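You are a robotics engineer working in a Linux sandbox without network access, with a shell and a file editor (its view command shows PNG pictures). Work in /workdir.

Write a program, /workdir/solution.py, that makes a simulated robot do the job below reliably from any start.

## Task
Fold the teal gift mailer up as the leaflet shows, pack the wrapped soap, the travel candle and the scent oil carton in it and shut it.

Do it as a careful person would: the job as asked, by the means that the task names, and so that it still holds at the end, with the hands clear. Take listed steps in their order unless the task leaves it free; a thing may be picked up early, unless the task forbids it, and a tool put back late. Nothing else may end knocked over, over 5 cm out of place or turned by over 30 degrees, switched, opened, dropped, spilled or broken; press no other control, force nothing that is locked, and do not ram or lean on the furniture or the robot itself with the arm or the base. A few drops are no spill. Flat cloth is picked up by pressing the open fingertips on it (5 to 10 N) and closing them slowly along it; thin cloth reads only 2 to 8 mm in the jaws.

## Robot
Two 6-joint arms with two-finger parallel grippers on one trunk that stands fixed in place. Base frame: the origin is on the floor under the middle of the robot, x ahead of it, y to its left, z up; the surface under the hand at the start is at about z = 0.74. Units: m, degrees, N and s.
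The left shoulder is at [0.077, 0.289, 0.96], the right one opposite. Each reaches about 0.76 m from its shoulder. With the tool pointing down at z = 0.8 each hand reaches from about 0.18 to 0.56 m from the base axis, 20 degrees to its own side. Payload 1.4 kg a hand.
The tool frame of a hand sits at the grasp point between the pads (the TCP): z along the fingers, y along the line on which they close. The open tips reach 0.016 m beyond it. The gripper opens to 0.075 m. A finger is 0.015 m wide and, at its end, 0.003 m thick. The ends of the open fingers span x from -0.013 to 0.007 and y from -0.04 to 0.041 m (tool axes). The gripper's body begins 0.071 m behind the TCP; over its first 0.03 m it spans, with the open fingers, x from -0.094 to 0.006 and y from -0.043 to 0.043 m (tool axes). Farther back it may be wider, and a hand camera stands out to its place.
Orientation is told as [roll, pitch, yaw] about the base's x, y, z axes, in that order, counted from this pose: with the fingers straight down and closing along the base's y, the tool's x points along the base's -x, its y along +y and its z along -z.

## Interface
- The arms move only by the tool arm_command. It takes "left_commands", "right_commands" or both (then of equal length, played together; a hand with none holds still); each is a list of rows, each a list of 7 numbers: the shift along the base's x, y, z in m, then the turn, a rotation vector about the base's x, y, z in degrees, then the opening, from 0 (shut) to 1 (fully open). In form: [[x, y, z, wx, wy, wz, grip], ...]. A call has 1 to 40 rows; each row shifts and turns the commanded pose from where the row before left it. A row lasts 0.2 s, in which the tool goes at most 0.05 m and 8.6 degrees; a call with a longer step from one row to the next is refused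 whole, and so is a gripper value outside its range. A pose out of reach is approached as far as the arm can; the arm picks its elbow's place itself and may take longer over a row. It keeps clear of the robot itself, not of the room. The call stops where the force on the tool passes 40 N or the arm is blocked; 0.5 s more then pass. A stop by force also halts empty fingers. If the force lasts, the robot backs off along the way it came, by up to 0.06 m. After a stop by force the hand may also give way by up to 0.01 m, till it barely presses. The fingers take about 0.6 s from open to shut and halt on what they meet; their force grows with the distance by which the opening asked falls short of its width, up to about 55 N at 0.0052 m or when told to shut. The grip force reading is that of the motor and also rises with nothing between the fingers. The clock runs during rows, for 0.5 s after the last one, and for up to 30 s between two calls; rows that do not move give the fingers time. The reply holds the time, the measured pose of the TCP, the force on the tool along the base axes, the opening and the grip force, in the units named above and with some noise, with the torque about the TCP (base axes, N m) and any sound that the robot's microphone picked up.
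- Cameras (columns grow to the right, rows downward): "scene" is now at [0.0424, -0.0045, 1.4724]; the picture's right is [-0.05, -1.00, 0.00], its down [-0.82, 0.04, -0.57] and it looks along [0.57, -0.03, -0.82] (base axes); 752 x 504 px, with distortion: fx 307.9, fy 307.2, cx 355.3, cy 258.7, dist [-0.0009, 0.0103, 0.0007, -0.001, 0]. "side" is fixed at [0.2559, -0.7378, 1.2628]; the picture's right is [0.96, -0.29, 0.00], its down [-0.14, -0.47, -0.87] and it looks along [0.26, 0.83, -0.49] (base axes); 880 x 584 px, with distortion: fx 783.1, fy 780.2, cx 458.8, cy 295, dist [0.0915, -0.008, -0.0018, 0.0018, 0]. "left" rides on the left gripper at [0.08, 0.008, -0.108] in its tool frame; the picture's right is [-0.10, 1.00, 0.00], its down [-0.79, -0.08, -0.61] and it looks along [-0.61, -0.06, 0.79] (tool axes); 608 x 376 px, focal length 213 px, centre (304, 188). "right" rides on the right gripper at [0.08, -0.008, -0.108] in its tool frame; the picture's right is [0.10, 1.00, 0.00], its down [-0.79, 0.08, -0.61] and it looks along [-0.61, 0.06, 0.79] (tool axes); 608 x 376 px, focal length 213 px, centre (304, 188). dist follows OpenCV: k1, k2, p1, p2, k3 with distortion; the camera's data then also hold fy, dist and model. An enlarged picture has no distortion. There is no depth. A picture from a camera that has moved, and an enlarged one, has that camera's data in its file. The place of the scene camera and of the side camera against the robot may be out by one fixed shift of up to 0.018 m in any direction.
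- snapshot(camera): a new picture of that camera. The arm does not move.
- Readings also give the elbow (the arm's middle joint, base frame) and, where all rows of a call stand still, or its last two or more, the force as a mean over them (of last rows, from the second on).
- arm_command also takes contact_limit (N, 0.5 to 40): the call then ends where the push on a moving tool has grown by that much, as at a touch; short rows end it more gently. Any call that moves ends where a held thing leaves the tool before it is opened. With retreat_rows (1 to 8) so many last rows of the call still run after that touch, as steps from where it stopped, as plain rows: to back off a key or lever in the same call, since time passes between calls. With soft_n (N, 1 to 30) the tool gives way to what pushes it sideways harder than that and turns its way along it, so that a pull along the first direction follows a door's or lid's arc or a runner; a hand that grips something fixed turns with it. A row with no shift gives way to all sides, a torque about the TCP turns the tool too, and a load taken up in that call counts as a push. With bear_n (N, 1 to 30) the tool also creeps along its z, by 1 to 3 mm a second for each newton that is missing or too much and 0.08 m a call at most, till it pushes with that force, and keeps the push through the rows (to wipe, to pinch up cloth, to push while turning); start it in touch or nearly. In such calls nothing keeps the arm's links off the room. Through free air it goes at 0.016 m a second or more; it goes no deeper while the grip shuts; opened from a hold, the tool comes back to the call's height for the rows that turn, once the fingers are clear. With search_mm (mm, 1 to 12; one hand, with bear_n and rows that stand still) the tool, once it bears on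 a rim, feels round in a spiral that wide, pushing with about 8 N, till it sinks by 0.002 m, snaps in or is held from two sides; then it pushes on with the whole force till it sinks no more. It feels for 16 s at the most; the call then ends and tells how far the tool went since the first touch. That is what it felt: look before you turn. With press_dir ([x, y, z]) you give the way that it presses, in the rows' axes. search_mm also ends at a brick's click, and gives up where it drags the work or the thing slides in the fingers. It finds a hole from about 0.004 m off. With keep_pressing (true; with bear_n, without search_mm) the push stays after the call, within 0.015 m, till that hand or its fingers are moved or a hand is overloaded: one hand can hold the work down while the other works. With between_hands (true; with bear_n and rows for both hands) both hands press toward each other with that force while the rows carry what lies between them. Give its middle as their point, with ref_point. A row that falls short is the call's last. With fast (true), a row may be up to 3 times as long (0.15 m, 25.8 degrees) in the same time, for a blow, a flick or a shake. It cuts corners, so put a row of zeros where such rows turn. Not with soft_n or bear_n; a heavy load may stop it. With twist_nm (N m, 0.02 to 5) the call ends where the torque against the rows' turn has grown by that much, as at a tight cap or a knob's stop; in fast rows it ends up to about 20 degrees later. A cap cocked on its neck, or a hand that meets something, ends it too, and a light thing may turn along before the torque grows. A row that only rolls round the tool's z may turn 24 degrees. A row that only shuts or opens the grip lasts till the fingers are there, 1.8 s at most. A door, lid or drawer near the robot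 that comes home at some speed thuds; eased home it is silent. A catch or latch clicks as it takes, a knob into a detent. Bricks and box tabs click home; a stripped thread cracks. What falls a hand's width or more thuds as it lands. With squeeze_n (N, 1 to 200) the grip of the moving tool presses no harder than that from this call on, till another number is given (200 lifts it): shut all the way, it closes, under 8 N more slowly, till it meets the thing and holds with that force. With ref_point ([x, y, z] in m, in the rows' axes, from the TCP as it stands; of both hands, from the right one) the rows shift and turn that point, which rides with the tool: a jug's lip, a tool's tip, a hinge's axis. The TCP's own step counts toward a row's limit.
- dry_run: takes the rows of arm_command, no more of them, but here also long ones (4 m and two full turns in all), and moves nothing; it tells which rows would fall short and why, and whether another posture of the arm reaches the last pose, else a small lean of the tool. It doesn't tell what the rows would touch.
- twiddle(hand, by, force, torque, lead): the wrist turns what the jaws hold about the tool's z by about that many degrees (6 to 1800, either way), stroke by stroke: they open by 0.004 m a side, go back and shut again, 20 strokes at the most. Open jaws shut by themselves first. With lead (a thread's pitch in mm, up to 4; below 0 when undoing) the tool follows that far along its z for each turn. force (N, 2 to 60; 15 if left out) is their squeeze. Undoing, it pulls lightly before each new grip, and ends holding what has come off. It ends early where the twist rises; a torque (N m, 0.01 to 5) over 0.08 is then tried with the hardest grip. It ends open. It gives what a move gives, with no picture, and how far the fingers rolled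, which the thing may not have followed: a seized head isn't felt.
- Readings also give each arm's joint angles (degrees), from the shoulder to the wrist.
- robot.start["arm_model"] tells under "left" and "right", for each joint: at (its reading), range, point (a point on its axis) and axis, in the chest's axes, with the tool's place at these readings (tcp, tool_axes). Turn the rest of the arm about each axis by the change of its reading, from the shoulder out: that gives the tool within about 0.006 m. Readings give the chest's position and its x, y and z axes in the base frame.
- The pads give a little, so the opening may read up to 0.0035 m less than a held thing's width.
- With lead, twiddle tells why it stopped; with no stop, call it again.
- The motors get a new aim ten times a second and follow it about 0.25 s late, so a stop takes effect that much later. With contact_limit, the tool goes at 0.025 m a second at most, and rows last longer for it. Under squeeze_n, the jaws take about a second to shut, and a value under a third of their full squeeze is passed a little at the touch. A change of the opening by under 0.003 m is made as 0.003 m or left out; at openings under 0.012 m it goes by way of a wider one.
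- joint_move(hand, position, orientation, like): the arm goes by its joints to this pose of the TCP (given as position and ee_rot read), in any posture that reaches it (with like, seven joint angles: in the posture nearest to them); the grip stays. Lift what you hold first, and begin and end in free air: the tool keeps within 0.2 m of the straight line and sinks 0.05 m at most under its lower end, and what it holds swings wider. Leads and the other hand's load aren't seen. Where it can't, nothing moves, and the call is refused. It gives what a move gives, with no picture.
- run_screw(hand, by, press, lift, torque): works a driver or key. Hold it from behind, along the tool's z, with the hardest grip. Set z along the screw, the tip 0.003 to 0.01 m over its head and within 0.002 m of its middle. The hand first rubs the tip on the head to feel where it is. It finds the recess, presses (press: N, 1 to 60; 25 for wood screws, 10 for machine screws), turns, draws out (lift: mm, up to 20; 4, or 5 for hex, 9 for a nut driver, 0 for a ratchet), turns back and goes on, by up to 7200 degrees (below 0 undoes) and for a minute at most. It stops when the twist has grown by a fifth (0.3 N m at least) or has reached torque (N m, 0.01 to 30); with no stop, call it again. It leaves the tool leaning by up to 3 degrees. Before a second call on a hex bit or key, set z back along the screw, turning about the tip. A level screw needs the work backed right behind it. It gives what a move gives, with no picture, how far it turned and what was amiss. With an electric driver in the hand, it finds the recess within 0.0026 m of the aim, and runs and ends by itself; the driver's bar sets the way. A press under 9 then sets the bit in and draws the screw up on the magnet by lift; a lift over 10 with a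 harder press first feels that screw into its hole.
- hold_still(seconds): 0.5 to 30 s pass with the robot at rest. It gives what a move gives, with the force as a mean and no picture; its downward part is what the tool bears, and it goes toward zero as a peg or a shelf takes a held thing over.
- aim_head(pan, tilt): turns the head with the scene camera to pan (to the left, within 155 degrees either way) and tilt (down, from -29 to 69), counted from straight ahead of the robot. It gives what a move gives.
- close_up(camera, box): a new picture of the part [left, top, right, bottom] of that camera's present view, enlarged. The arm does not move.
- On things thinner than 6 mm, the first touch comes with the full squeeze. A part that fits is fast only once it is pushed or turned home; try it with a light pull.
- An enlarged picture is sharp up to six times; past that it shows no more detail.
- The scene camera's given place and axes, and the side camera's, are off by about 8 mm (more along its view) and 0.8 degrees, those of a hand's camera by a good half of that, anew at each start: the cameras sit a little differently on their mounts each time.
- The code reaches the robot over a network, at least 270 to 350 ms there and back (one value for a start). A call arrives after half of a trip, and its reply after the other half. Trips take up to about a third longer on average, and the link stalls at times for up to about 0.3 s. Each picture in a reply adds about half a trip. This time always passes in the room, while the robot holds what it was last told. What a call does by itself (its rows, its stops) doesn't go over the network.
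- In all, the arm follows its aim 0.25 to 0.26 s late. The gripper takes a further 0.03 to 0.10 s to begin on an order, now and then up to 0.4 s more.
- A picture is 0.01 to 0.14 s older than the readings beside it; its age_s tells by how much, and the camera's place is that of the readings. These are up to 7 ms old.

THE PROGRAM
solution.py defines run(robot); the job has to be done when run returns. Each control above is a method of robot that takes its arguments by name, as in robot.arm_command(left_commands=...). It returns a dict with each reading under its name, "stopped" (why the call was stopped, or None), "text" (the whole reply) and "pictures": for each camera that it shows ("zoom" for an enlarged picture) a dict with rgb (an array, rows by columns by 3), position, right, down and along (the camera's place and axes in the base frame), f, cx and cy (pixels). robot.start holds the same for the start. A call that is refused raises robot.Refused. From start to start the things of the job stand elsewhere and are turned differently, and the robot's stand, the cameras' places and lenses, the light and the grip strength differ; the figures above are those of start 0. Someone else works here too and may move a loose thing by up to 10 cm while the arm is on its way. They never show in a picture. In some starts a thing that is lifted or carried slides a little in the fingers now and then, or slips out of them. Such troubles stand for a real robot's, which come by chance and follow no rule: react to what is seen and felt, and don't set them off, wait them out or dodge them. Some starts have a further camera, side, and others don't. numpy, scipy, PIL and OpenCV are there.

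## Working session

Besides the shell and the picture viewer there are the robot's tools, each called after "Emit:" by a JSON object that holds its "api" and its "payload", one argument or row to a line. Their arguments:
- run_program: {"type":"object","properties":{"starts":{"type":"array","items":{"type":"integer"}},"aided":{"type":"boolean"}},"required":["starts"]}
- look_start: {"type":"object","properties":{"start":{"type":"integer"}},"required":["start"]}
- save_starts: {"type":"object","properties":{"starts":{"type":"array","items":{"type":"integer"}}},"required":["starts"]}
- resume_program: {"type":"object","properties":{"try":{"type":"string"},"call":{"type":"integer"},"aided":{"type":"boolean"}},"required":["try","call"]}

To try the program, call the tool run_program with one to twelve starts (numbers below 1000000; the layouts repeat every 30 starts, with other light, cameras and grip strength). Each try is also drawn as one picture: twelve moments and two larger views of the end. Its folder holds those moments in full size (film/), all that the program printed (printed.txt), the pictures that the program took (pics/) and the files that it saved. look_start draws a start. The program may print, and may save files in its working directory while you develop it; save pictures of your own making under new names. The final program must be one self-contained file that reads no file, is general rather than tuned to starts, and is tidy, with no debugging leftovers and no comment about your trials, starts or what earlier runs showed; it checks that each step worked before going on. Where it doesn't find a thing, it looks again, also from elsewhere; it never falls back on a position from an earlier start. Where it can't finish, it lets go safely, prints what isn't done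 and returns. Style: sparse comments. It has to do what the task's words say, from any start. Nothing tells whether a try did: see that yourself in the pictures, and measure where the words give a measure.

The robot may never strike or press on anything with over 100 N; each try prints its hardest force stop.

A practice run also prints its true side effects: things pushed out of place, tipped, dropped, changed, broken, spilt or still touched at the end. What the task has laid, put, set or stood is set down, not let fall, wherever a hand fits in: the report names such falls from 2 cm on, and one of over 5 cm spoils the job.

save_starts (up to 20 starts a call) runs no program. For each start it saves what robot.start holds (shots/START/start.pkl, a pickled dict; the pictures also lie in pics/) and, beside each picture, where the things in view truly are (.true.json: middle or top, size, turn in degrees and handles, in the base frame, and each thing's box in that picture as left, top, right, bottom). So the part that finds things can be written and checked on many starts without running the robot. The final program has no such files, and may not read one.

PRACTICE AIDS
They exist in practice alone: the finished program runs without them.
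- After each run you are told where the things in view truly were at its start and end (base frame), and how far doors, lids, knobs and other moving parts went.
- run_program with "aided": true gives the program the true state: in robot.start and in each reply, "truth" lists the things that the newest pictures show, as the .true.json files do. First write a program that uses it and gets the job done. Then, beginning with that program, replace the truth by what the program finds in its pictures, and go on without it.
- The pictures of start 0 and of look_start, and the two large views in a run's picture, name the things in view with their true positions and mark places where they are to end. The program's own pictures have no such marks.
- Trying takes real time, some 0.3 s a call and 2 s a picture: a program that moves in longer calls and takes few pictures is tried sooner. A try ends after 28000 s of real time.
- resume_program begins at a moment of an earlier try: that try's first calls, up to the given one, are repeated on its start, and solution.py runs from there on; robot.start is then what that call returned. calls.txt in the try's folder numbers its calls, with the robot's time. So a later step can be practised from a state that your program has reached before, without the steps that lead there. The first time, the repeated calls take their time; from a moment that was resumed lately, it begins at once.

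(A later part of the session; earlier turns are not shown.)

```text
  landed 1.1 r:[-10. -87.  61.] F[ 0.2  0.2 -0.5] |  |  
  bearing r:[-12. -83.  62.] F[ -1.3  -2.2 -19. ] |  |  
  landed -3.4 r:[-13. -91.  60.] F[-0.  -0.1 -0.2] | Rin=85 |  
  landed -2.3 r:[-12. -90.  59.] F[ 0.   0.1 -0.4] |  |  
  landed -1.1 r:[-12. -89.  58.] F[-0.2 -0.1  0.1] |  |  
  bearing r:[-13. -87.  58.] F[ -1.2  -1.7 -19.1] |  |  
   confirm 156.7
  ! 488 arm_command stopped in row 3 (left hand): the held thing left the tool; the commanded pose is now the measured one []
  over (72, 4, 14) l:[-30. -26.  82.] F[-1.8  0.6 -3.8] r:[ -9. -90.  61.] F[-0.5  0.1 -1.7] | back=90 lid=73 tuck=102 Rwi=107 | [435.  91.  -1.] 
  over (75, 4.5, -10) l:[-25. -29.  88.] F[-2.3  1.2 -4.2] r:[ -9. -90.  61.] F[-0.5  0.2 -1.6] | back=91 | [435.  91.  -1.] 
  pressed 19.9 l:[-26. -31.  84.] F[ -1.   -1.3 -21.8] r:[ -9. -90.  61.] F[-0.6  0.1 -1.5] | lid=75 tuck=100 Rwi=109 | [435.  91.  -1.] 
  look 498 [449.3  86.2  -2.4] 0.41/123 lid=90 tuck=88 | off [14.3 -4.8 -1.4] lid 90!=75 tuck 88!=100 Lto 80!=93 Lin 100!=86
  look 500 [449.9  86.3  -2.3] 0.54/157 lid=38 | off [14.9 -4.7 -1.3] lid 38!=75 tuck 90!=100 Lto 80!=93 Lin 100!=86
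  lid 77.5 92
== press_lid1 call 504 t=1114
  pressed 5.3 l:[-45. -18.  69.] F[ -0.6  -1.5 -19.1] r:[-181. -516.  178.] F[0.3 0.2 2. ] | lid=92 tuck=88 Rwi=94 | [435.  91.  -1.] 
  look 511 [449.5  86.3  -2.3] 0.57/171 lid=90 | off [14.5 -4.7 -1.3] Lto 80!=93 Lin 100!=86
  lid 87.4 88
The mailer is folded, packed and shut.
== end call 515 t=1138
END front=89 back=91 lid=92 tuck=88 Lfrea=90 Lbaea=90 Lou=90 Lto=93 Lin=86 Lwi=94 Rfrea=90 Rbaea=90 Rou=90 Rto=95 Rin=84 Rwi=94

start 126: the program ran to its end; ended at 1128 s after 509 calls; force stops 0; side effects: none; picture: runs/087_start126/film.png
truly, at the start (base frame, m): teal gift mailer middle [0.384, 0.332, 0.741], turned -63.0 degrees; wrapped soap middle [0.345, -0.182, 0.759], turned -21.0 degrees; teal gift mailer inside top [0.387, 0.334, 0.743], turned -63.0 degrees; travel candle middle [0.384, -0.101, 0.761], turned -24.0 degrees; scent oil carton middle [0.412, -0.02, 0.761], turned -29.0 degrees; teal gift mailer right front ear middle [0.363, 0.194, 0.741], turned to -0.0 degrees (shut 90.0, open 0.0); teal gift mailer front wall middle [0.311, 0.295, 0.741], turned to 0.0 degrees (shut 90.0, open 0.0); teal gift mailer right outer wall middle [0.438, 0.224, 0.741], turned to -0.0 degrees (shut 90.0, open 0.0); teal gift mailer right wall top middle [0.452, 0.196, 0.741], turned to 0.0 degrees (shut 90.0, open 0.0); teal gift mailer right inner wall middle [0.466, 0.169, 0.741], turned to 0.0 degrees (shut 90.0, open 0.0); teal gift mailer left front ear middle [0.261, 0.397, 0.741], turned to -0.0 degrees (shut 90.0, open 0.0); teal gift mailer right back ear middle [0.506, 0.267, 0.741], turned to 0.0 degrees (shut 90.0, open 0.0); teal gift mailer back wall middle [0.456, 0.369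, 0.741], turned to -0.0 degrees (shut 90.0, open 0.0); teal gift mailer left outer wall middle [0.329, 0.44, 0.741], turned to -0.0 degrees (shut 90.0, open 0.0); teal gift mailer left wall top middle [0.315, 0.467, 0.741], turned to 0.0 degrees (shut 90.0, open 0.0); teal gift mailer left back ear middle [0.404, 0.469, 0.741], turned to 0.0 degrees (shut 90.0, open 0.0)
truly, at the end (base frame, m): teal gift mailer middle [0.431, 0.159, 0.741], turned -95.0 degrees; wrapped soap middle [0.423, 0.117, 0.753], turned -1.0 degrees; teal gift mailer inside top [0.435, 0.159, 0.743], turned -95.0 degrees; travel candle middle [0.443, 0.172, 0.755], turned -55.0 degrees; scent oil carton middle [0.432, 0.215, 0.755], turned -2.0 degrees; teal gift mailer left front ear middle [0.409, 0.252, 0.768], turned to 89.5 degrees (shut 90.0, open 0.0); teal gift mailer left wall top middle [0.439, 0.249, 0.797], turned to 81.4 degrees (shut 90.0, open 0.0); teal gift mailer left outer wall middle [0.439, 0.252, 0.769], turned to 89.6 degrees (shut 90.0, open 0.0); teal gift mailer left inner wall middle [0.439, 0.245, 0.771], turned to 97.8 degrees (shut 90.0, open 0.0); teal gift mailer left lid wing middle [0.439, 0.24, 0.774], turned to 92.6 degrees (shut 90.0, open 0.0); teal gift mailer left back ear middle [0.469, 0.246, 0.767], turned to 89.5 degrees (shut 90.0, open 0.0); gift goods board middle [0.381, -0.099, 0.744], turned -24.0 degrees; teal gift mailer front wall middle [0.377, 0.164, 0.769], turned to 89.4 degrees (shut 90.0, open 0.0); teal gift mailer tuck flap middle [0.38, 0.164, 0.768], turned to 88.0 degrees (shut 90.0, open 0.0); teal gift mailer lid middle [0.432, 0.159, 0.794], turned to 91.5 degrees (shut 90.0, open 0.0); teal gift mailer back wall middle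 [0.485, 0.155, 0.769], turned to 91.1 degrees (shut 90.0, open 0.0)
truly, parts that move: teal gift mailer right front ear turns from 90 (shut) to 0 (open) degrees: -0 at the start, -48.1 to 169.3 on the way, 89.5 at the end; teal gift mailer front wall turns from 90 (shut) to 0 (open) degrees: 0 at the start, 0 to 152.7 on the way, 89.4 at the end; teal gift mailer right outer wall turns from 90 (shut) to 0 (open) degrees: -0 at the start, -0.1 to 90.5 on the way, 89.5 at the end; teal gift mailer right wall top turns from 90 (shut) to 0 (open) degrees: 0 at the start, -0.3 to 97 on the way, 94.6 at the end; teal gift mailer right inner wall turns from 90 (shut) to 0 (open) degrees: 0 at the start, 0 to 109.4 on the way, 84.6 at the end; teal gift mailer left front ear turns from 90 (shut) to 0 (open) degrees: -0 at the start, -48.1 to 153 on the way, 89.5 at the end; teal gift mailer right back ear turns from 90 (shut) to 0 (open) degrees: 0 at the start, -27.1 to 161.9 on the way, 89.5 at the end; teal gift mailer back wall turns from 90 (shut) to 0 (open) degrees: -0 at the start, -0 to 148.8 on the way, 91.1 at the end
0.  90.  39.] F[ -0.8   0.  -13.1] | lid=-19 tuck=63 Lto=81 Rwi=172 | [430. 179.   1.] 
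  look 392 [430.6 161.5   1.9] 0.75/356 Rwi=94 | off [  0.6 -17.5   0.9] 
== fold_wing1 call 392 t=910
  peak l:[ 70.  50. 108.] F[ 2.1 -0.4 -0.5] r:[-21. -87.  37.] F[ -0.2  -0.6 -13.5] | lid=-22 Lwi=172 Rwi=96 | [428. 180.   2.] 
  look 425 [429.1 162.5   2.6] 0.74/347 Lwi=92 | off [  1.1 -17.5   0.6] 
== crease_lid1 call 425 t=966
  landed 1.6 r:[-12. -86.  61.] F[ 0.6  0.5 -1.2] | lid=-11 Lwi=93 Rin=101 |  
  bearing r:[-14. -83.  60.] F[ -0.9  -1.9 -19.7] | Rto=85 Rin=95 |  
  landed -2.5 r:[-13. -91.  58.] F[ 0.2  0.  -0.1] | Rin=93 |  
  landed -0.1 r:[-12. -88.  60.] F[ 0.4  0.4 -0.7] |  |  
  bearing r:[-16. -87.  55.] F[ -1.1  -2.3 -18.8] | Rto=95 Rin=86 |  
   confirm 336.9
  look 452 [425.9 153.1   0.1] 0.51/178 lid=46 tuck=56 | off [  0.9 -16.9   0.1] back 88!=91 lid 46!=41 tuck 56!=63
  lid 43.3 65.0
== tuck_in1 call 456 t=1029
  landed 2.0 r:[-11. -86.  64.] F[ 0.8  1.  -2.4] | back=91 lid=41 Rto=94 |  
  landed 2.3 r:[-11. -86.  64.] F[ 0.5  0.4 -1.7] |  |  
  landed 1.5 r:[-11. -87.  64.] F[ 0.5  0.4 -1.6] |  |  
  bearing r:[-13. -84.  64.] F[ -0.5  -1.7 -20.3] |  |  
  landed -4.2 r:[-13. -92.  62.] F[ 0.7  0.6 -1.5] |  |  
  landed -1.8 r:[-12. -90.  60.] F[ 0.6  0.4 -1.1] |  |  
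  bearing r:[-14. -86.  60.] F[ -0.9  -2.4 -19.4] | Rto=95 |  
   confirm 198.1
  ! 484 arm_command stopped in row 3 (left hand): the held thing left the tool; the commanded pose is now the measured one []
  over (72, 4, 14) l:[-25. -23.  82.] F[-2.9  0.6 -3.1] r:[-11. -89.  61.] F[-0.5 -0.2 -1.5] | lid=67 tuck=104 Rin=85 Rwi=105 | [431. 159.  -5.] HANDS 38
  over (75, 4.5, -10) l:[-22. -25.  89.] F[-2.6  0.2 -4.8] r:[-11. -89.  61.] F[-0.5 -0.1 -1.5] |  | [431. 159.  -5.] HANDS 37
  pressed 20.3 l:[-23. -29.  84.] F[ -1.   -1.7 -22.6] r:[-11. -90.  60.] F[-0.5 -0.2 -1.4] | lid=71 tuck=102 Rwi=106 | [431. 159.  -5.] 
  look 494 [431.9 141.5  -4.5] 0.50/165 lid=90 tuck=88 | off [  0.9 -17.5   0.5] lid 90!=70 tuck 88!=102
  lid 72.6 99
== press_lid1 call 498 t=1104
  pressed -0.2 l:[-45. -17.  64.] F[ -0.9  -0.9 -17.2] r:[-139. -573.  178.] F[0.2 0.2 1.5] | lid=92 tuck=88 Rwi=96 | [431. 159.  -5.] 
  look 505 [432.1 141.6  -4.5] 0.60/196  | off [  1.1 -17.4   0.5] back 88!=91
  lid 91.0 99
The mailer is folded, packed and shut.
== end call 509 t=1128
END front=89 back=91 lid=92 tuck=88 Lfrea=90 Lbaea=90 Lou=90 Lto=81 Lin=98 Lwi=93 Rfrea=90 Rbaea=90 Rou=90 Rto=95 Rin=85 Rwi=96

start 128: the program ran to its end; ended at 1211 s after 524 calls; force stops 0; side effects: none; picture: runs/087_start128/film.png
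truly, at the start (base frame, m): teal gift mailer middle [0.454, 0.151, 0.741], turned -71.0 degrees; wrapped soap middle [0.524, -0.142, 0.759], turned -63.0 degrees; teal gift mailer inside top [0.458, 0.152, 0.743], turned -71.0 degrees; travel candle middle [0.607, -0.108, 0.761], turned -66.0 degrees; scent oil carton middle [0.682, -0.067, 0.761], turned -71.0 degrees; teal gift mailer left front ear middle [0.34, 0.231, 0.741], turned to -0.0 degrees (shut 90.0, open 0.0); teal gift mailer front wall middle [0.377, 0.124, 0.741], turned to 0.0 degrees (shut 90.0, open 0.0); teal gift mailer left outer wall middle [0.414, 0.265, 0.741], turned to -0.0 degrees (shut 90.0, open 0.0); teal gift mailer left wall top middle [0.403, 0.294, 0.741], turned to 0.0 degrees (shut 90.0, open 0.0); teal gift mailer left inner wall middle [0.393, 0.323, 0.741], turned to 0.0 degrees (shut 90.0, open 0.0); teal gift mailer left back ear middle [0.492, 0.285, 0.741], turned to 0.0 degrees (shut 90.0, open 0.0); teal gift mailer back wall middle [0.531, 0.178, 0.741], turned to -0.0 degrees (shut 90.0, open 0.0); teal gift mailer right front ear middle [0.416, 0.017, 0.741], turned to -0.0 degrees (shut 90.0, open 0.0); teal gift mailer right outer wall middle [0.494, 0.037, 0.741], turned to -0.0 degrees (shut 90.0, open 0.0); teal gift mailer right wall top middle [0.505, 0.008, 0.741], turned to 0.0 degrees (shut 90.0, open 0.0); teal gift mailer right back ear middle [0.567, 0.071, 0.741], turned to 0.0 degrees (shut 90.0, open 0.0)
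truly, at the end (base frame, m): teal gift mailer middle [0.412, 0.027, 0.742], turned -94.0 degrees; wrapped soap middle [0.404, -0.012, 0.754], turned 177.0 degrees; teal gift mailer inside top [0.416, 0.027, 0.743], turned -94.0 degrees; travel candle middle [0.431, 0.041, 0.755], turned -88.0 degrees; scent oil carton middle [0.418, 0.085, 0.755], turned 179.0 degrees; teal gift mailer left front ear middle [0.387, 0.119, 0.768], turned to 89.5 degrees (shut 90.0, open 0.0); teal gift mailer left wall top middle [0.418, 0.117, 0.797], turned to 83.4 degrees (shut 90.0, open 0.0); teal gift mailer left outer wall middle [0.418, 0.12, 0.769], turned to 89.5 degrees (shut 90.0, open 0.0); teal gift mailer left inner wall middle [0.418, 0.113, 0.77], turned to 95.8 degrees (shut 90.0, open 0.0); teal gift mailer left lid wing middle [0.418, 0.108, 0.774], turned to 93.6 degrees (shut 90.0, open 0.0); teal gift mailer left back ear middle [0.448, 0.115, 0.767], turned to 89.5 degrees (shut 90.0, open 0.0); teal gift mailer right wall top middle [0.407, -0.063, 0.796], turned to 94.9 degrees (shut 90.0, open 0.0); teal gift mailer right front ear middle [0.376, -0.061, 0.768], turned to 89.5 degrees (shut 90.0, open 0.0); teal gift mailer right outer wall middle [0.406, -0.066, 0.769], turned to 89.5 degrees (shut 90.0, open 0.0); teal gift mailer right inner wall middle [0.407, -0.059, 0.769], turned to 84.4 degrees (shut 90.0, open 0.0); teal gift mailer right lid wing middle [0.408, -0.054, 0.774], turned to 93.2 degrees (shut 90.0, open 0.0)
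truly, parts that move: teal gift mailer left front ear turns from 90 (shut) to 0 (open) degrees: -0 at the start, -50.4 to 153.7 on the way, 89.5 at the end; teal gift mailer front wall turns from 90 (shut) to 0 (open) degrees: 0 at the start, 0 to 153.2 on the way, 89.4 at the end; teal gift mailer left outer wall turns from 90 (shut) to 0 (open) degrees: -0 at the start, -0.3 to 90.5 on the way, 89.5 at the end; teal gift mailer left wall top turns from 90 (shut) to 0 (open) degrees: 0 at the start, 0 to 97.9 on the way, 83.4 at the end; teal gift mailer left inner wall turns from 90 (shut) to 0 (open) degrees: 0 at the start, 0 to 107.5 on the way, 95.8 at the end; teal gift mailer left back ear turns from 90 (shut) to 0 (open) degrees: 0 at the start, -27.4 to 172 on the way, 89.5 at the end; teal gift mailer back wall turns from 90 (shut) to 0 (open) degrees: -0 at the start, -0 to 148.8 on the way, 91 at the end; teal gift mailer right front ear turns from 90 (shut) to 0 (open) degrees: -0 at the start, -50.4 to 168.6 on the way, 89.5 at the end
0.] F[ 0. -0.  0.] | Rwi=113 |  
  landed 0.2 r:[-13. -88.  58.] F[-0.2 -0.4  0.8] | Rwi=111 |  
  bearing r:[-28. -97.  45.] F[ -1.3  -2.  -16.8] | Rwi=104 |  
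   HALTED the finger is not on the wall
  look 438 [394.8  43.8  -5.5] 0.70/292 Rwi=89 | off [-7.2 18.8 -0.5] Lin 100!=96 Rto 80!=95 Rin 100!=84 Rwi 89!=93
== slide1 call 438 t=1042
   route [394.8  43.8  -5.5] [412.  60.   0.] 3
  look 447 [407.6  53.7  -1.6] 0.70/296 Rwi=93 | off [-6.4 18.7 -0.6] Lto 80!=83 Lin 100!=96 Rto 80!=95 Rin 100!=84
== crease_lid2 call 447 t=1062
  landed 2.3 r:[-12. -86.  61.] F[ 0.7  0.9 -1.5] | Rwi=93 |  
  landed 0.5 r:[-13. -87.  61.] F[ 0.8  1.  -1.7] |  |  
  bearing r:[-14. -85.  61.] F[ -0.9  -1.7 -19.6] |  |  
  look 473 [406.2  52.2  -2.3] 0.51/138 lid=77 tuck=70 | off [-6.8 19.2 -0.3] tuck 70!=66 Lto 80!=83 Lin 100!=96 Rto 80!=95
  lid 44.4 66.1
== tuck_in1 call 477 t=1118
  landed 1.4 r:[-12. -87.  61.] F[ 0.8  1.1 -1.9] | back=91 lid=42 |  
  bearing r:[-13. -84.  61.] F[ -0.6  -1.2 -20. ] |  |  
  landed -3.0 r:[-14. -91.  58.] F[ 0.6  0.7 -0.7] |  |  
  landed -1.6 r:[-13. -90.  58.] F[ 0.8  1.  -1.2] | Rwi=95 |  
  bearing r:[-14. -88.  57.] F[ -1.3  -1.8 -18.6] |  |  
   confirm 210.5
  over (72, 4, 14) l:[-30. -24.  78.] F[-2.7  1.5 -1.9] r:[-14. -88.  60.] F[ -1.4  -2.  -18.3] | back=89 lid=70 tuck=108 Rwi=105 | [411.  25.  -5.] 
  ! 499 arm_command stopped in row 4 (left hand): the held thing left the tool; the commanded pose is now the measured one []
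  over (75, 4.5, -10) l:[-31. -25.  81.] F[-2.1  1.3 -2.4] r:[-11. -88.  61.] F[-0.6 -0.4 -1. ] | back=91 lid=75 tuck=101 Rwi=106 | [413.  27.  -4.] 
  pressed 13.5 l:[-32. -24.  77.] F[ -1.   -1.5 -20.3] r:[-11. -88.  61.] F[-0.7 -0.4 -0.9] | lid=79 tuck=98 Rwi=110 | [413.  27.  -4.] 
  look 507 [405.   46.2  -4. ] 0.41/123 lid=90 tuck=88 | off [-7.  19.2 -0. ] Lto 80!=83 Lin 100!=96 Rto 80!=95 Rin 100!=84
  look 509 [405.1  46.2  -4. ] 0.46/138  | off [-6.9 19.2  0. ] Lto 80!=83 Lin 100!=96 Rto 80!=95 Rin 100!=84
  lid 81.0 88
== press_lid1 call 513 t=1186
  pressed 0.7 l:[-47. -16.  65.] F[ -0.7  -1.  -17.5] r:[-125. -475.  181.] F[ 0.4 -0.3 -1.1] | lid=92 tuck=88 Rwi=93 | [412.  27.  -4.] 
  look 520 [405.1  46.1  -3.7] 0.56/167  | off [-6.9 19.1  0.3] Lto 80!=83 Lin 100!=96 Rto 80!=95 Rin 100!=84
  lid 91.1 88
The mailer is folded, packed and shut.
== end call 524 t=1211
END front=89 back=91 lid=92 tuck=88 Lfrea=90 Lbaea=90 Lou=90 Lto=83 Lin=96 Lwi=94 Rfrea=90 Rbaea=90 Rou=90 Rto=95 Rin=84 Rwi=93

start 140: the program ran to its end; ended at 1008 s after 464 calls; force stops 0; side effects: none; picture: runs/087_start140/film.png
truly, at the start (base frame, m): teal gift mailer middle [0.504, 0.196, 0.741], turned -102.0 degrees; wrapped soap middle [0.586, -0.151, 0.759], turned 107.0 degrees; teal gift mailer inside top [0.508, 0.195, 0.743], turned -102.0 degrees; travel candle middle [0.498, -0.168, 0.761], turned 104.0 degrees; scent oil carton middle [0.417, -0.195, 0.761], turned 99.0 degrees; teal gift mailer right front ear middle [0.403, 0.101, 0.741], turned to -0.0 degrees (shut 90.0, open 0.0); teal gift mailer front wall middle [0.425, 0.213, 0.741], turned to 0.0 degrees (shut 90.0, open 0.0); teal gift mailer right outer wall middle [0.48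, 0.078, 0.741], turned to -0.0 degrees (shut 90.0, open 0.0); teal gift mailer right wall top middle [0.474, 0.047, 0.741], turned to 0.0 degrees (shut 90.0, open 0.0); teal gift mailer right inner wall middle [0.468, 0.018, 0.741], turned to 0.0 degrees (shut 90.0, open 0.0); teal gift mailer left front ear middle [0.449, 0.324, 0.741], turned to -0.0 degrees (shut 90.0, open 0.0); teal gift mailer right back ear middle [0.56, 0.069, 0.741], turned to 0.0 degrees (shut 90.0, open 0.0); teal gift mailer back wall middle [0.584, 0.18, 0.741], turned to -0.0 degrees (shut 90.0, open 0.0); teal gift mailer left outer wall middle [0.529, 0.315, 0.741], turned to -0.0 degrees (shut 90.0, open 0.0); teal gift mailer left wall top middle [0.535, 0.345, 0.741], turned to 0.0 degrees (shut 90.0, open 0.0); teal gift mailer right lid wing middle [0.643, 0.064, 0.741], turned to 0.0 degrees (shut 90.0, open 0.0)
truly, at the end (base frame, m): teal gift mailer middle [0.421, 0.048, 0.741], turned -90.0 degrees; wrapped soap middle [0.424, 0.004, 0.753], turned -173.0 degrees; teal gift mailer inside top [0.425, 0.048, 0.743], turned -90.0 degrees; travel candle middle [0.44, 0.058, 0.755], turned 86.0 degrees; scent oil carton middle [0.416, 0.1, 0.755], turned 3.0 degrees; teal gift mailer left front ear middle [0.391, 0.138, 0.768], turned to 89.5 degrees (shut 90.0, open 0.0); teal gift mailer left wall top middle [0.422, 0.138, 0.797], turned to 80.6 degrees (shut 90.0, open 0.0); teal gift mailer left outer wall middle [0.422, 0.142, 0.769], turned to 89.6 degrees (shut 90.0, open 0.0); teal gift mailer left inner wall middle [0.422, 0.134, 0.771], turned to 98.6 degrees (shut 90.0, open 0.0); teal gift mailer left lid wing middle [0.422, 0.129, 0.774], turned to 91.8 degrees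 (shut 90.0, open 0.0); teal gift mailer left back ear middle [0.452, 0.138, 0.767], turned to 89.5 degrees (shut 90.0, open 0.0); gift goods board middle [0.499, -0.172, 0.744], turned 104.0 degrees; teal gift mailer right front ear middle [0.39, -0.042, 0.768], turned to 89.5 degrees (shut 90.0, open 0.0); teal gift mailer right wall top middle [0.421, -0.042, 0.796], turned to 93.3 degrees (shut 90.0, open 0.0); teal gift mailer front wall middle [0.367, 0.048, 0.769], turned to 89.2 degrees (shut 90.0, open 0.0); teal gift mailer tuck flap middle [0.37, 0.048, 0.768], turned to 88.3 degrees (shut 90.0, open 0.0)
truly, parts that move: teal gift mailer right front ear turns from 90 (shut) to 0 (open) degrees: -0 at the start, -44 to 164.5 on the way, 89.5 at the end; teal gift mailer front wall turns from 90 (shut) to 0 (open) degrees: 0 at the start, 0 to 151.6 on the way, 89.2 at the end; teal gift mailer right outer wall turns from 90 (shut) to 0 (open) degrees: -0 at the start, -0.1 to 90.5 on the way, 89.5 at the end; teal gift mailer right wall top turns from 90 (shut) to 0 (open) degrees: 0 at the start, 0 to 97.9 on the way, 93.3 at the end; teal gift mailer right inner wall turns from 90 (shut) to 0 (open) degrees: 0 at the start, 0 to 111.1 on the way, 86 at the end; teal gift mailer left front ear turns from 90 (shut) to 0 (open) degrees: -0 at the start, -44 to 152.9 on the way, 89.5 at the end; teal gift mailer right back ear turns from 90 (shut) to 0 (open) degrees: 0 at the start, -26.2 to 166.1 on the way, 89.5 at the end; teal gift mailer back wall turns from 90 (shut) to 0 (open) degrees: -0 at the start, -0 to 148.4 on the way, 91.2 at the end
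.  21.] F[ 1.6  0.1 -4.8] |  |  
  look 326 [418.8  55.5   0.4] 0.74/235  | off [-3.2 13.5  0.4] 
  goods [17. 11.  2.]/86 err[-1. -0. -0.] [  1. -43.   2.]/7 err[-2.  1. -0.] [-6. 52.  2.]/3 err[-1. -1. -0.]
== fold_tuck1 call 327 t=758
  landed -0.8 l:[-11.  87.  64.] F[ 2.4 -2.5 -5.1] | Lou=90 |  
  bearing l:[-10.  87.  65.] F[  1.   -1.1 -19.2] |  |  
  astride 2.2 r:[ 57. -24. 174.] F[-0.3 -0.5  0. ] l:[-10.  87.  62.] F[  1.   -1.  -19.1] |  | [423.  42.   0.] 
  tuck 2.2 r:[116. -26. 136.] F[ 1.9  0.3 -1.5] | back=84 lid=-36 tuck=124 | [423.  42.   0.] 
  eased r:[ 80. -25. 164.] F[-2.6 -1.2  1. ] | back=89 lid=-18 tuck=69 | [423.  42.   0.] 
  look 344 [419.7  55.1   0.3] 0.80/324 lid=-15 tuck=66 | off [-3.3 13.1  0.3] 
== fold_wing-1 call 344 t=797
  peak r:[ 76. -50. 106.] F[ 1.   0.1 -0.8] l:[-13.  88.  38.] F[ -0.6   0.6 -13.1] | lid=-27 tuck=67 Lto=80 Rwi=172 | [422.  44.   0.] 
  look 377 [419.2  56.9  -0.1] 0.77/328 Lwi=0 Rwi=92 | off [-2.8 12.9 -0.1] 
== fold_wing1 call 377 t=851
  peak l:[ 74.  52. 105.] F[ 4.5 -2.7 -2.7] r:[-20. -87.  37.] F[ -1.3  -0.9 -12.6] | lid=-25 Lou=90 Lin=99 Lwi=172 Rto=78 Rwi=92 | [422.  44.   0.] 
  look 403 [418.4  57.7   0.1] 0.78/326 Lwi=92 | off [-2.6 13.7  0.1] 
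== crease_lid1 call 403 t=899
  landed 1.7 r:[-11. -86.  62.] F[ 0.4  0.5 -1.7] | lid=-16 Lwi=92 Rin=101 |  
  bearing r:[-10. -86.  60.] F[ -1.3  -1.4 -19.9] | Rto=94 Rin=87 |  
  look 428 [418.5  57.2   0. ] 0.56/193 lid=47 tuck=59 | off [-2.5 13.2  0. ] tuck 59!=66 Rto 80!=94
  lid 44.9 66.5
== tuck_in1 call 432 t=952
  landed 1.4 r:[-11. -87.  61.] F[ 0.9  0.9 -2.1] | back=91 lid=42 Rin=86 |  
  bearing r:[-11. -87.  60.] F[ -1.4  -1.5 -20.1] | Rto=95 |  
  ! 450 arm_command stopped in row 8 (left hand): the held thing left the tool; the commanded pose is now the measured one []
  over (72, 4, 14) l:[-44. -16.  66.] F[-0.7  0.3 -2. ] r:[-10. -84.  63.] F[ 0.3  0.1 -2.5] | lid=84 tuck=96 Rto=93 | [421.  48.   0.] 
  over (75, 4.5, -10) l:[-43. -16.  74.] F[-1.   0.3 -2.3] r:[-10. -84.  63.] F[ 0.4  0.1 -2.5] |  | [421.  48.   0.] 
  pressed 0.5 l:[-45. -17.  64.] F[ -0.7  -0.9 -18. ] r:[-10. -85.  63.] F[ 0.2  0.1 -2.3] | lid=91 tuck=88 | [421.  48.   0.] 
  look 460 [417.8  61.3  -0.3] 0.55/161 lid=90 tuck=88 | off [-3.2 13.3 -0.3] Rto 80!=93
  lid 88.6 99
The mailer is folded, packed and shut.
== end call 464 t=1008
END front=89 back=91 lid=91 tuck=88 Lfrea=90 Lbaea=90 Lou=90 Lto=81 Lin=99 Lwi=92 Rfrea=90 Rbaea=90 Rou=90 Rto=93 Rin=86 Rwi=92

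start 143: the program ran to its end; ended at 1038 s after 475 calls; force stops 0; side effects: none; picture: runs/087_start143/film.png
truly, at the start (base frame, m): teal gift mailer middle [0.307, 0.221, 0.741], turned -122.0 degrees; wrapped soap middle [0.464, -0.151, 0.759], turned 97.0 degrees; teal gift mailer inside top [0.31, 0.219, 0.743], turned -122.0 degrees; travel candle middle [0.374, -0.152, 0.761], turned 94.0 degrees; scent oil carton middle [0.29, -0.165, 0.761], turned 89.0 degrees; teal gift mailer right back ear middle [0.316, 0.082, 0.741], turned to 0.0 degrees (shut 90.0, open 0.0); teal gift mailer right outer wall middle [0.244, 0.118, 0.741], turned to -0.0 degrees (shut 90.0, open 0.0); teal gift mailer back wall middle [0.377, 0.178, 0.741], turned to -0.0 degrees (shut 90.0, open 0.0); teal gift mailer right wall top middle [0.228, 0.091, 0.741], turned to 0.0 degrees (shut 90.0, open 0.0); teal gift mailer right lid wing middle [0.392, 0.049, 0.741], turned to 0.0 degrees (shut 90.0, open 0.0); teal gift mailer right inner wall middle [0.212, 0.065, 0.741], turned to 0.0 degrees (shut 90.0, open 0.0); teal gift mailer right front ear middle [0.179, 0.166, 0.741], turned to -0.0 degrees (shut 90.0, open 0.0); teal gift mailer lid middle [0.445, 0.136, 0.741], turned to -0.0 degrees (shut 90.0, open 0.0); teal gift mailer front wall middle [0.238, 0.263, 0.741], turned to 0.0 degrees (shut 90.0, open 0.0); teal gift mailer left back ear middle [0.435, 0.276, 0.741], turned to 0.0 degrees (shut 90.0, open 0.0); teal gift mailer left outer wall middle [0.37, 0.324, 0.741], turned to -0.0 degrees (shut 90.0, open 0.0)
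truly, at the end (base frame, m): teal gift mailer middle [0.426, 0.099, 0.741], turned -86.0 degrees; wrapped soap middle [0.418, 0.059, 0.753], turned 4.0 degrees; teal gift mailer inside top [0.43, 0.099, 0.743], turned -86.0 degrees; travel candle middle [0.44, 0.113, 0.755], turned 71.0 degrees; scent oil carton middle [0.415, 0.155, 0.755], turned 4.0 degrees; teal gift mailer left front ear middle [0.389, 0.186, 0.768], turned to 89.5 degrees (shut 90.0, open 0.0); teal gift mailer left wall top middle [0.42, 0.189, 0.797], turned to 80.7 degrees (shut 90.0, open 0.0); gift goods board middle [0.375, -0.156, 0.744], turned 94.0 degrees; teal gift mailer left outer wall middle [0.42, 0.192, 0.769], turned to 89.6 degrees (shut 90.0, open 0.0); teal gift mailer left inner wall middle [0.42, 0.185, 0.771], turned to 98.4 degrees (shut 90.0, open 0.0); teal gift mailer left lid wing middle [0.421, 0.178, 0.774], turned to 97.9 degrees (shut 90.0, open 0.0); teal gift mailer left back ear middle [0.45, 0.19, 0.767], turned to 89.5 degrees (shut 90.0, open 0.0); teal gift mailer front wall middle [0.372, 0.095, 0.769], turned to 89.3 degrees (shut 90.0, open 0.0); teal gift mailer tuck flap middle [0.375, 0.095, 0.768], turned to 88.1 degrees (shut 90.0, open 0.0); teal gift mailer lid middle [0.426, 0.099, 0.794], turned to 91.4 degrees (shut 90.0, open 0.0)
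truly, parts that move: teal gift mailer right back ear turns from 90 (shut) to 0 (open) degrees: 0 at the start, -26.6 to 166.1 on the way, 89.5 at the end; teal gift mailer right outer wall turns from 90 (shut) to 0 (open) degrees: -0 at the start, -0.1 to 91 on the way, 89.5 at the end; teal gift mailer back wall turns from 90 (shut) to 0 (open) degrees: -0 at the start, -0.1 to 148.6 on the way, 91.1 at the end; teal gift mailer right wall top turns from 90 (shut) to 0 (open) degrees: 0 at the start, -0.6 to 95 on the way, 94.8 at the end; teal gift mailer right lid wing turns from 90 (shut) to 0 (open) degrees: 0 at the start, 0 to 172 on the way, 92.4 at the end; teal gift mailer right inner wall turns from 90 (shut) to 0 (open) degrees: 0 at the start, -0.1 to 110.6 on the way, 84.4 at the end; teal gift mailer right front ear turns from 90 (shut) to 0 (open) degrees: -0 at the start, -34.9 to 169.6 on the way, 89.5 at the end; teal gift mailer lid turns from 90 (shut) to 0 (open) degrees: -0 at the start, -33.4 to 91.4 on the way, 91.4 at the end
== fold_tuck1 call 330 t=776
  landed -1.2 l:[-11.  87.  63.] F[ 1.8 -1.6 -4.4] |  |  
  bearing l:[-9. 88. 64.] F[  0.4  -0.7 -18.4] |  |  
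  astride 2.4 r:[ 56. -24. 171.] F[-0.3 -0.5  0.9] l:[-9. 88. 62.] F[  0.3  -0.6 -18.3] | lid=-0 | [423.  97.   2.] 
  tuck 2.4 r:[118. -27. 139.] F[ 1.5  0.4 -1.8] | back=84 lid=-33 tuck=121 | [424.  98.   3.] 
  eased r:[ 81. -25. 164.] F[-2.4 -1.3  1.3] | back=89 lid=-16 tuck=66 | [424.  98.   3.] 
  look 347 [432.5 107.9   2.3] 0.70/287 lid=-13 tuck=64 Lwi=-0 | off [ 8.5 10.9 -0.7] 
== fold_wing-1 call 347 t=815
  peak r:[ 73. -49. 107.] F[ 0.4 -1.  -0.1] l:[-13.  90.  38.] F[ -0.9   0.3 -13.4] | lid=-24 tuck=65 Lto=81 Rwi=172 | [424.  98.   2.] 
  look 378 [432.  107.8   2.1] 0.69/296 Rwi=91 | off [8.  9.8 0.1] Lwi 1!=-2
== fold_wing1 call 378 t=867
  peak l:[ 74.  50. 106.] F[ 1.3 -2.  -1.5] r:[-19. -87.  37.] F[ -0.4  -0.3 -13. ] | lid=-25 Lin=98 Lwi=172 Rin=105 Rwi=92 | [423.  99.   3.] 
  look 413 [431.6 110.    2.2] 0.65/288 Lwi=99 | off [ 8.6 10.  -0.8] 
== crease_lid1 call 413 t=925
  landed 2.6 r:[-10. -85.  62.] F[ 0.7  0.6 -1.8] | lid=-14 Lwi=99 Rin=104 |  
  landed 2.2 r:[ -9. -86.  61.] F[ 0.2 -0.3 -0.6] |  |  
  landed 1.2 r:[-10. -87.  61.] F[ 0.1 -0.6 -0.3] |  |  
  bearing r:[-10. -85.  59.] F[ -1.7  -3.  -17.8] | Rto=89 Rin=91 |  
  look 441 [431.1 108.8   2.4] 0.52/185 lid=45 tuck=68 | off [ 8.1 10.8 -0.6] lid 45!=40 tuck 68!=65
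  lid 42.9 65.3
== tuck_in1 call 445 t=983
  landed 3.5 r:[ -9. -84.  60.] F[-0.2 -0.7  0.1] | back=91 lid=40 Rto=94 Rin=85 |  
  landed 1.9 r:[-10. -86.  60.] F[-0.3 -0.8  0.4] |  |  
  bearing r:[-10. -84.  60.] F[ -1.8  -2.9 -18. ] | Rto=95 |  
  ! 461 arm_command stopped in row 5 (left hand): the held thing left the tool; the commanded pose is now the measured one []
  over (72, 4, 14) l:[-38. -20.  73.] F[-1.1  0.1 -2.7] r:[ -9. -85.  61.] F[-0.2 -0.1 -1.6] | lid=77 tuck=100 Lwi=98 Rwi=100 | [426.  99.   4.] 
  over (75, 4.5, -10) l:[-38. -19.  78.] F[-1.3  0.5 -2.4] r:[ -9. -85.  61.] F[-0.2 -0.2 -1.6] | lid=80 tuck=98 Rwi=105 | [426.  99.   4.] 
  pressed -0.7 l:[-38. -19.  63.] F[ -1.1  -0.4 -16.9] r:[-10. -85.  61.] F[-0.  -0.  -1.8] | lid=91 tuck=88 Rin=84 Rwi=92 | [426.  99.   4.] 
  look 471 [433.9 108.7   3.7] 0.56/167 lid=90 tuck=88 | off [ 7.9  9.7 -0.3] 
  lid 87.7 92
The mailer is folded, packed and shut.
== end call 475 t=1038
END front=89 back=91 lid=91 tuck=88 Lfrea=90 Lbaea=90 Lou=90 Lto=81 Lin=98 Lwi=98 Rfrea=90 Rbaea=90 Rou=90 Rto=95 Rin=84 Rwi=92

start 144: the program ran to its end; ended at 1216 s after 546 calls; force stops 1, the hardest at 40 N; side effects: none; picture: runs/087_start144/film.png
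truly, at the start (base frame, m): teal gift mailer middle [0.406, 0.238, 0.741], turned -116.0 degrees; wrapped soap middle [0.376, -0.257, 0.759], turned -26.0 degrees; teal gift mailer inside top [0.41, 0.236, 0.743], turned -116.0 degrees; travel candle middle [0.423, -0.18, 0.761], turned -29.0 degrees; scent oil carton middle [0.458, -0.103, 0.761], turned -34.0 degrees; teal gift mailer front wall middle [0.333, 0.273, 0.741], turned to 0.0 degrees (shut 90.0, open 0.0); teal gift mailer right front ear middle [0.285, 0.171, 0.741], turned to -0.0 degrees (shut 90.0, open 0.0); teal gift mailer right outer wall middle [0.353, 0.129, 0.741], turned to -0.0 degrees (shut 90.0, open 0.0); gift goods board middle [0.42, -0.178, 0.744], turned -29.0 degrees; teal gift mailer right wall top middle [0.34, 0.101, 0.741], turned to 0.0 degrees (shut 90.0, open 0.0); teal gift mailer right inner wall middle [0.327, 0.074, 0.741], turned to 0.0 degrees (shut 90.0, open 0.0); teal gift mailer right back ear middle [0.429, 0.101, 0.741], turned to 0.0 degrees (shut 90.0, open 0.0); teal gift mailer back wall middle [0.48, 0.202, 0.741], turned to -0.0 degrees (shut 90.0, open 0.0); teal gift mailer left front ear middle [0.384, 0.375, 0.741], turned to -0.0 degrees (shut 90.0, open 0.0); teal gift mailer left outer wall middle [0.459, 0.347, 0.741], turned to -0.0 degrees (shut 90.0, open 0.0); teal gift mailer left wall top middle [0.473, 0.375, 0.741], turned to 0.0 degrees (shut 90.0, open 0.0)
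truly, at the end (base frame, m): teal gift mailer middle [0.43, 0.098, 0.741], turned -89.0 degrees; wrapped soap middle [0.426, 0.058, 0.753], turned 0.0 degrees; teal gift mailer inside top [0.434, 0.098, 0.743], turned -89.0 degrees; travel candle middle [0.446, 0.112, 0.755], turned -46.0 degrees; scent oil carton middle [0.425, 0.155, 0.755], turned 5.0 degrees; gift goods board middle [0.42, -0.18, 0.744], turned -29.0 degrees; teal gift mailer left front ear middle [0.398, 0.187, 0.768], turned to 89.5 degrees (shut 90.0, open 0.0); teal gift mailer left wall top middle [0.429, 0.188, 0.796], turned to 93.1 degrees (shut 90.0, open 0.0); teal gift mailer left outer wall middle [0.429, 0.191, 0.769], turned to 89.5 degrees (shut 90.0, open 0.0); teal gift mailer left inner wall middle [0.429, 0.184, 0.769], turned to 86.1 degrees (shut 90.0, open 0.0); teal gift mailer left lid wing middle [0.429, 0.179, 0.774], turned to 92.8 degrees (shut 90.0, open 0.0); teal gift mailer left back ear middle [0.458, 0.188, 0.767], turned to 89.5 degrees (shut 90.0, open 0.0); teal gift mailer front wall middle [0.375, 0.097, 0.769], turned to 89.1 degrees (shut 90.0, open 0.0); teal gift mailer tuck flap middle [0.378, 0.097, 0.768], turned to 88.4 degrees (shut 90.0, open 0.0); teal gift mailer lid middle [0.43, 0.098, 0.794], turned to 91.2 degrees (shut 90.0, open 0.0)
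truly, parts that move: teal gift mailer front wall turns from 90 (shut) to 0 (open) degrees: 0 at the start, 0 to 156.5 on the way, 89.1 at the end; teal gift mailer right front ear turns from 90 (shut) to 0 (open) degrees: -0 at the start, -60.4 to 163.9 on the way, 89.5 at the end; teal gift mailer right outer wall turns from 90 (shut) to 0 (open) degrees: -0 at the start, -0.2 to 90.5 on the way, 89.5 at the end; teal gift mailer right wall top turns from 90 (shut) to 0 (open) degrees: 0 at the start, -0.9 to 98 on the way, 94.6 at the end; teal gift mailer right inner wall turns from 90 (shut) to 0 (open) degrees: 0 at the start, 0 to 109.9 on the way, 84.6 at the end; teal gift mailer right back ear turns from 90 (shut) to 0 (open) degrees: 0 at the start, -26.9 to 167.2 on the way, 89.5 at the end; teal gift mailer back wall turns from 90 (shut) to 0 (open) degrees: -0 at the start, -0 to 148.7 on the way, 91.3 at the end; teal gift mailer left front ear turns from 90 (shut) to 0 (open) degrees: -0 at the start, -60.4 to 152.1 on the way, 89.5 at the end
2. -1. -0.]
== fold_tuck1 call 406 t=961
  landed -3.1 l:[-12.  85.  64.] F[ 2.  -1.3 -4.3] | Lou=90 |  
  landed -2.0 l:[-12.  86.  64.] F[ 1.7 -0.7 -3.7] |  |  
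  bearing l:[-11.  86.  64.] F[ -0.1   0.7 -16.8] | Lto=95 Lin=86 |  
  astride 2.3 r:[ 56. -26. 170.] F[-0.1 -0.2  0.5] l:[-11.  85.  62.] F[ -0.2   0.8 -16.7] |  | [429.  98.   0.] 
  tuck 2.3 r:[116. -29. 137.] F[ 4.   1.7 -2. ] | back=85 lid=-36 tuck=122 | [430.  98.   1.] 
  eased r:[ 78. -26. 163.] F[-1.4 -0.6  0.5] | back=89 lid=-17 tuck=66 | [430.  98.   1.] 
  look 424 [440.3  93.8   0.5] 0.77/313 lid=-14 tuck=64 Rwi=3 | off [10.3 -4.2 -0.5] Lto 80!=94 Lin 100!=86
== fold_wing-1 call 424 t=1001
  peak r:[ 72. -50. 105.] F[ 3.1  3.2 -1.3] l:[-10.  89.  39.] F[ -0.9   0.4 -13. ] | lid=-26 tuck=65 Lou=90 Rwi=172 | [430.  98.   1.] 
  look 454 [440.5  94.3   0.3] 0.75/333 Lwi=-0 Rwi=95 | off [10.5 -4.7 -0.7] Lto 80!=93 Lin 100!=86
== fold_wing1 call 454 t=1053
  peak l:[ 72.  49. 104.] F[ 2.4 -1.1 -1.7] r:[-21. -89.  39.] F[  0.5  -0.2 -14.6] | lid=-24 Lto=93 Lwi=172 Rto=77 Rwi=97 | [430. 100.   1.] 
  look 485 [440.3  95.6   0.2] 0.75/331 Lwi=93 | off [11.3 -4.4 -0.8] Lto 80!=93 Lin 100!=86
== crease_lid1 call 485 t=1106
  landed 1.2 r:[-11. -87.  60.] F[ 0.4  0.5 -1.1] | lid=-16 Lwi=93 Rin=102 |  
  bearing r:[-12. -84.  59.] F[ -1.6  -2.5 -18.7] | Rto=89 Rin=91 |  
  look 511 [437.8  91.4  -0.7] 0.55/188 lid=48 tuck=58 | off [10.8 -4.6 -0.7] lid 48!=42 tuck 58!=65 Lto 80!=93 Lin 100!=86
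  lid 45.0 67.3
== tuck_in1 call 515 t=1160
  landed 0.7 r:[-10. -87.  62.] F[ 1.   1.4 -2.3] | back=91 lid=42 Rto=94 Rin=86 |  
  bearing r:[-13. -84.  59.] F[ -1.1  -2.  -19.7] | Rto=95 |  
  ! 532 arm_command stopped in row 8 (left hand): the held thing left the tool; the commanded pose is now the measured one []
  over (72, 4, 14) l:[-38. -21.  72.] F[-1.7  1.  -1.7] r:[-11. -84.  62.] F[-0.4 -0.4 -1.4] | lid=79 tuck=99 | [430.  97.   1.] 
  over (75, 4.5, -10) l:[-40. -19.  74.] F[-1.6  1.3 -0.6] r:[-11. -84.  62.] F[-0.4 -0.4 -1.4] | lid=83 tuck=96 | [430.  98.   1.] 
  pressed 1.0 l:[-39. -20.  65.] F[ -1.   -0.5 -17.3] r:[-11. -84.  62.] F[-0.3 -0.3 -1.5] | lid=91 tuck=88 Rin=85 | [430.  98.   1.] 
  look 542 [440.   93.1   0.3] 0.55/161 lid=90 tuck=88 | off [10.  -4.9 -0.7] Lto 80!=93 Lin 100!=86
  lid 86.3 92
The mailer is folded, packed and shut.
== end call 546 t=1216
END front=89 back=91 lid=91 tuck=88 Lfrea=90 Lbaea=90 Lou=90 Lto=93 Lin=86 Lwi=93 Rfrea=90 Rbaea=90 Rou=90 Rto=95 Rin=85 Rwi=97

start 145: the program ran to its end; ended at 808 s after 329 calls; force stops 4, the hardest at 42 N; side effects: none; picture: runs/087_start145/film.png
truly, at the start (base frame, m): teal gift mailer middle [0.447, 0.223, 0.741], turned -99.0 degrees; wrapped soap middle [0.528, -0.04, 0.759], turned -153.0 degrees; teal gift mailer inside top [0.451, 0.222, 0.743], turned -99.0 degrees; travel candle middle [0.562, -0.124, 0.761], turned -156.0 degrees; scent oil carton middle [0.603, -0.198, 0.761], turned -161.0 degrees; teal gift mailer front wall middle [0.367, 0.235, 0.741], turned to 0.0 degrees (shut 90.0, open 0.0); teal gift mailer right front ear middle [0.351, 0.123, 0.741], turned to -0.0 degrees (shut 90.0, open 0.0); teal gift mailer left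 front ear middle [0.385, 0.347, 0.741], turned to -0.0 degrees (shut 90.0, open 0.0); teal gift mailer right outer wall middle [0.429, 0.103, 0.741], turned to -0.0 degrees (shut 90.0, open 0.0); teal gift mailer right wall top middle [0.425, 0.073, 0.741], turned to 0.0 degrees (shut 90.0, open 0.0); teal gift mailer left outer wall middle [0.465, 0.343, 0.741], turned to -0.0 degrees (shut 90.0, open 0.0); teal gift mailer back wall middle [0.528, 0.211, 0.741], turned to -0.0 degrees (shut 90.0, open 0.0); teal gift mailer right inner wall middle [0.42, 0.043, 0.741], turned to 0.0 degrees (shut 90.0, open 0.0); teal gift mailer left wall top middle [0.47, 0.373, 0.741], turned to 0.0 degrees (shut 90.0, open 0.0); teal gift mailer right back ear middle [0.51, 0.099, 0.741], turned to 0.0 degrees (shut 90.0, open 0.0); teal gift mailer left inner wall middle [0.474, 0.403, 0.741], turned to 0.0 degrees (shut 90.0, open 0.0)
truly, at the end (base frame, m): teal gift mailer middle [0.681, 0.142, 0.742], turned -90.0 degrees; wrapped soap middle [0.516, -0.038, 0.759], turned -123.0 degrees; teal gift mailer inside top [0.685, 0.142, 0.743], turned -90.0 degrees; travel candle middle [0.573, -0.146, 0.761], turned -151.0 degrees; scent oil carton middle [0.621, -0.217, 0.761], turned -156.0 degrees
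truly, parts that move: teal gift mailer front wall turns from 90 (shut) to 0 (open) degrees: 0 at the start, 0 to 151 on the way, 67 at the end; teal gift mailer right front ear turns from 90 (shut) to 0 (open) degrees: -0 at the start, -42.5 to 167 on the way, 74 at the end; teal gift mailer left front ear turns from 90 (shut) to 0 (open) degrees: -0 at the start, -42.5 to 0.1 on the way, -14.9 at the end; teal gift mailer right outer wall turns from 90 (shut) to 0 (open) degrees: -0 at the start, -1.9 to 4.8 on the way, 0.6 at the end; teal gift mailer right wall top turns from 90 (shut) to 0 (open) degrees: 0 at the start, -0.3 to 14.4 on the way, 0.6 at the end; teal gift mailer left outer wall turns from 90 (shut) to 0 (open) degrees: -0 at the start, -0.4 to 6.4 on the way, -0 at the end; teal gift mailer back wall turns from 90 (shut) to 0 (open) degrees: -0 at the start, -0 to 148.1 on the way, 77.7 at the end; teal gift mailer right inner wall turns from 90 (shut) to 0 (open) degrees: 0 at the start, 0 to 35.7 on the way, 14.1 at the end
.2 196.2 -12.2] 0.77/378 lid=65 tuck=2 Lbaea=-7 Rbaea=67 | off [21.2 20.2  0.8] 
== fold_ears-2 call 259 t=618
   confirm 519.2
   confirm 456.4
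  ear 164 r:[  82. -124.   10.] F[-3.   8.  -2.2] | front=72 lid=86 tuck=1 Lfrea=-18 Lwi=43 Rbaea=69 Rto=2 Rin=15 Rwi=9 | [540. 195.  -2.] 
  look 270 [543.3 214.   -5.4] 0.74/363 front=71 | off [21.3 20.   0.6] Lin 17!=14 Lwi 9!=24
== fold_ears-3 call 270 t=650
   confirm 685.0
   confirm 554.3
  ear 164 r:[  83. -125.   14.] F[-3.5  7.3 -1.3] | Lwi=44 | [554. 211.   6.] 
  look 281 [554.6 227.7   1.9] 0.76/370 Rbaea=70 | off [21.6 20.7  0.9] Lwi 9!=25
== roll_side-2 call 281 t=680
   posture  -11.8
   confirm 10088.8
   HALTED the mailer has moved
  look 287 [582.2 204.4   2.2] 0.73/361 front=65 back=84 Lfrea=-13 Rfrea=68 Rto=8 | off [22.2 21.4  1.2] Lwi 9!=25
== fold_front3 call 287 t=693
   posture (25, -45, 0) -5.5
   confirm 7155.5
   HALTED the mailer has moved
  look 293 [608.8 230.4  17.7] 0.83/385 front=71 back=76 Lfrea=-18 | off [20.8 21.4  0.7] Lwi 9!=25
== fold_ears-4 call 293 t=709
   confirm 276.6
   confirm 151.6
  ear 164 r:[-27. -90.  26.] F[-2.7  4.9 -1.1] | back=86 lid=78 tuck=-0 Lwi=25 Rfrea=107 Rwi=-1 | [607. 206.  12.] 
  ear 164 r:[  59. -114.   39.] F[-5.3  3.2  0.1] | Lfrea=-18 Lou=6 Lwi=26 Rfrea=89 Rou=-2 Rin=14 Rwi=8 | [622. 218.  19.] 
  look 308 [642.2 239.4  19.6] 0.76/375 front=83 back=90 Lto=4 Lin=12 Rfrea=91 Rto=5 | off [21.2 22.4  0.6] Lwi 9!=25
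== roll_side-3 call 308 t=750
   posture  -26.7
   confirm 11119.2
   HALTED the mailer has moved
  look 314 [704.  218.4  14. ] 0.78/389 back=85 Rfrea=88 | off [22.  23.4  1. ] 
== roll_side-4 call 314 t=764
   posture  -42.2
   confirm 7494.2
   HALTED the mailer has moved
  look 320 [726.4 193.7  15.7] 0.85/391 front=65 back=78 Lfrea=-14 | off [21.4 23.7  0.7] 
== fold_front4 call 320 t=779
   posture (25, -45, 0) -67.3
  ! 323 arm_command stopped in row 40 (right hand): the arm was blocked (hand on something outside); the commanded pose is now the measured one ['the right forearm leant on something, up to 4 N: ']
   HALTED stopped in row 40 (right hand): the arm was blocked (hand on something outside); the commanded pose is now the measured one
  look 327 [703.  164.6   1.3] 0.71/335 back=76 Lto=-0 Lin=16 Rfrea=72 | off [22.  22.6  1.3] 
Not done: the mailer is not folded, not packed, not shut (the front wall does not stay up).
== end call 329 t=808
END front=67 back=78 lid=62 Lfrea=-15 Lbaea=-8 Lin=14 Lwi=24 Rfrea=74 Rbaea=70 Rin=14
```

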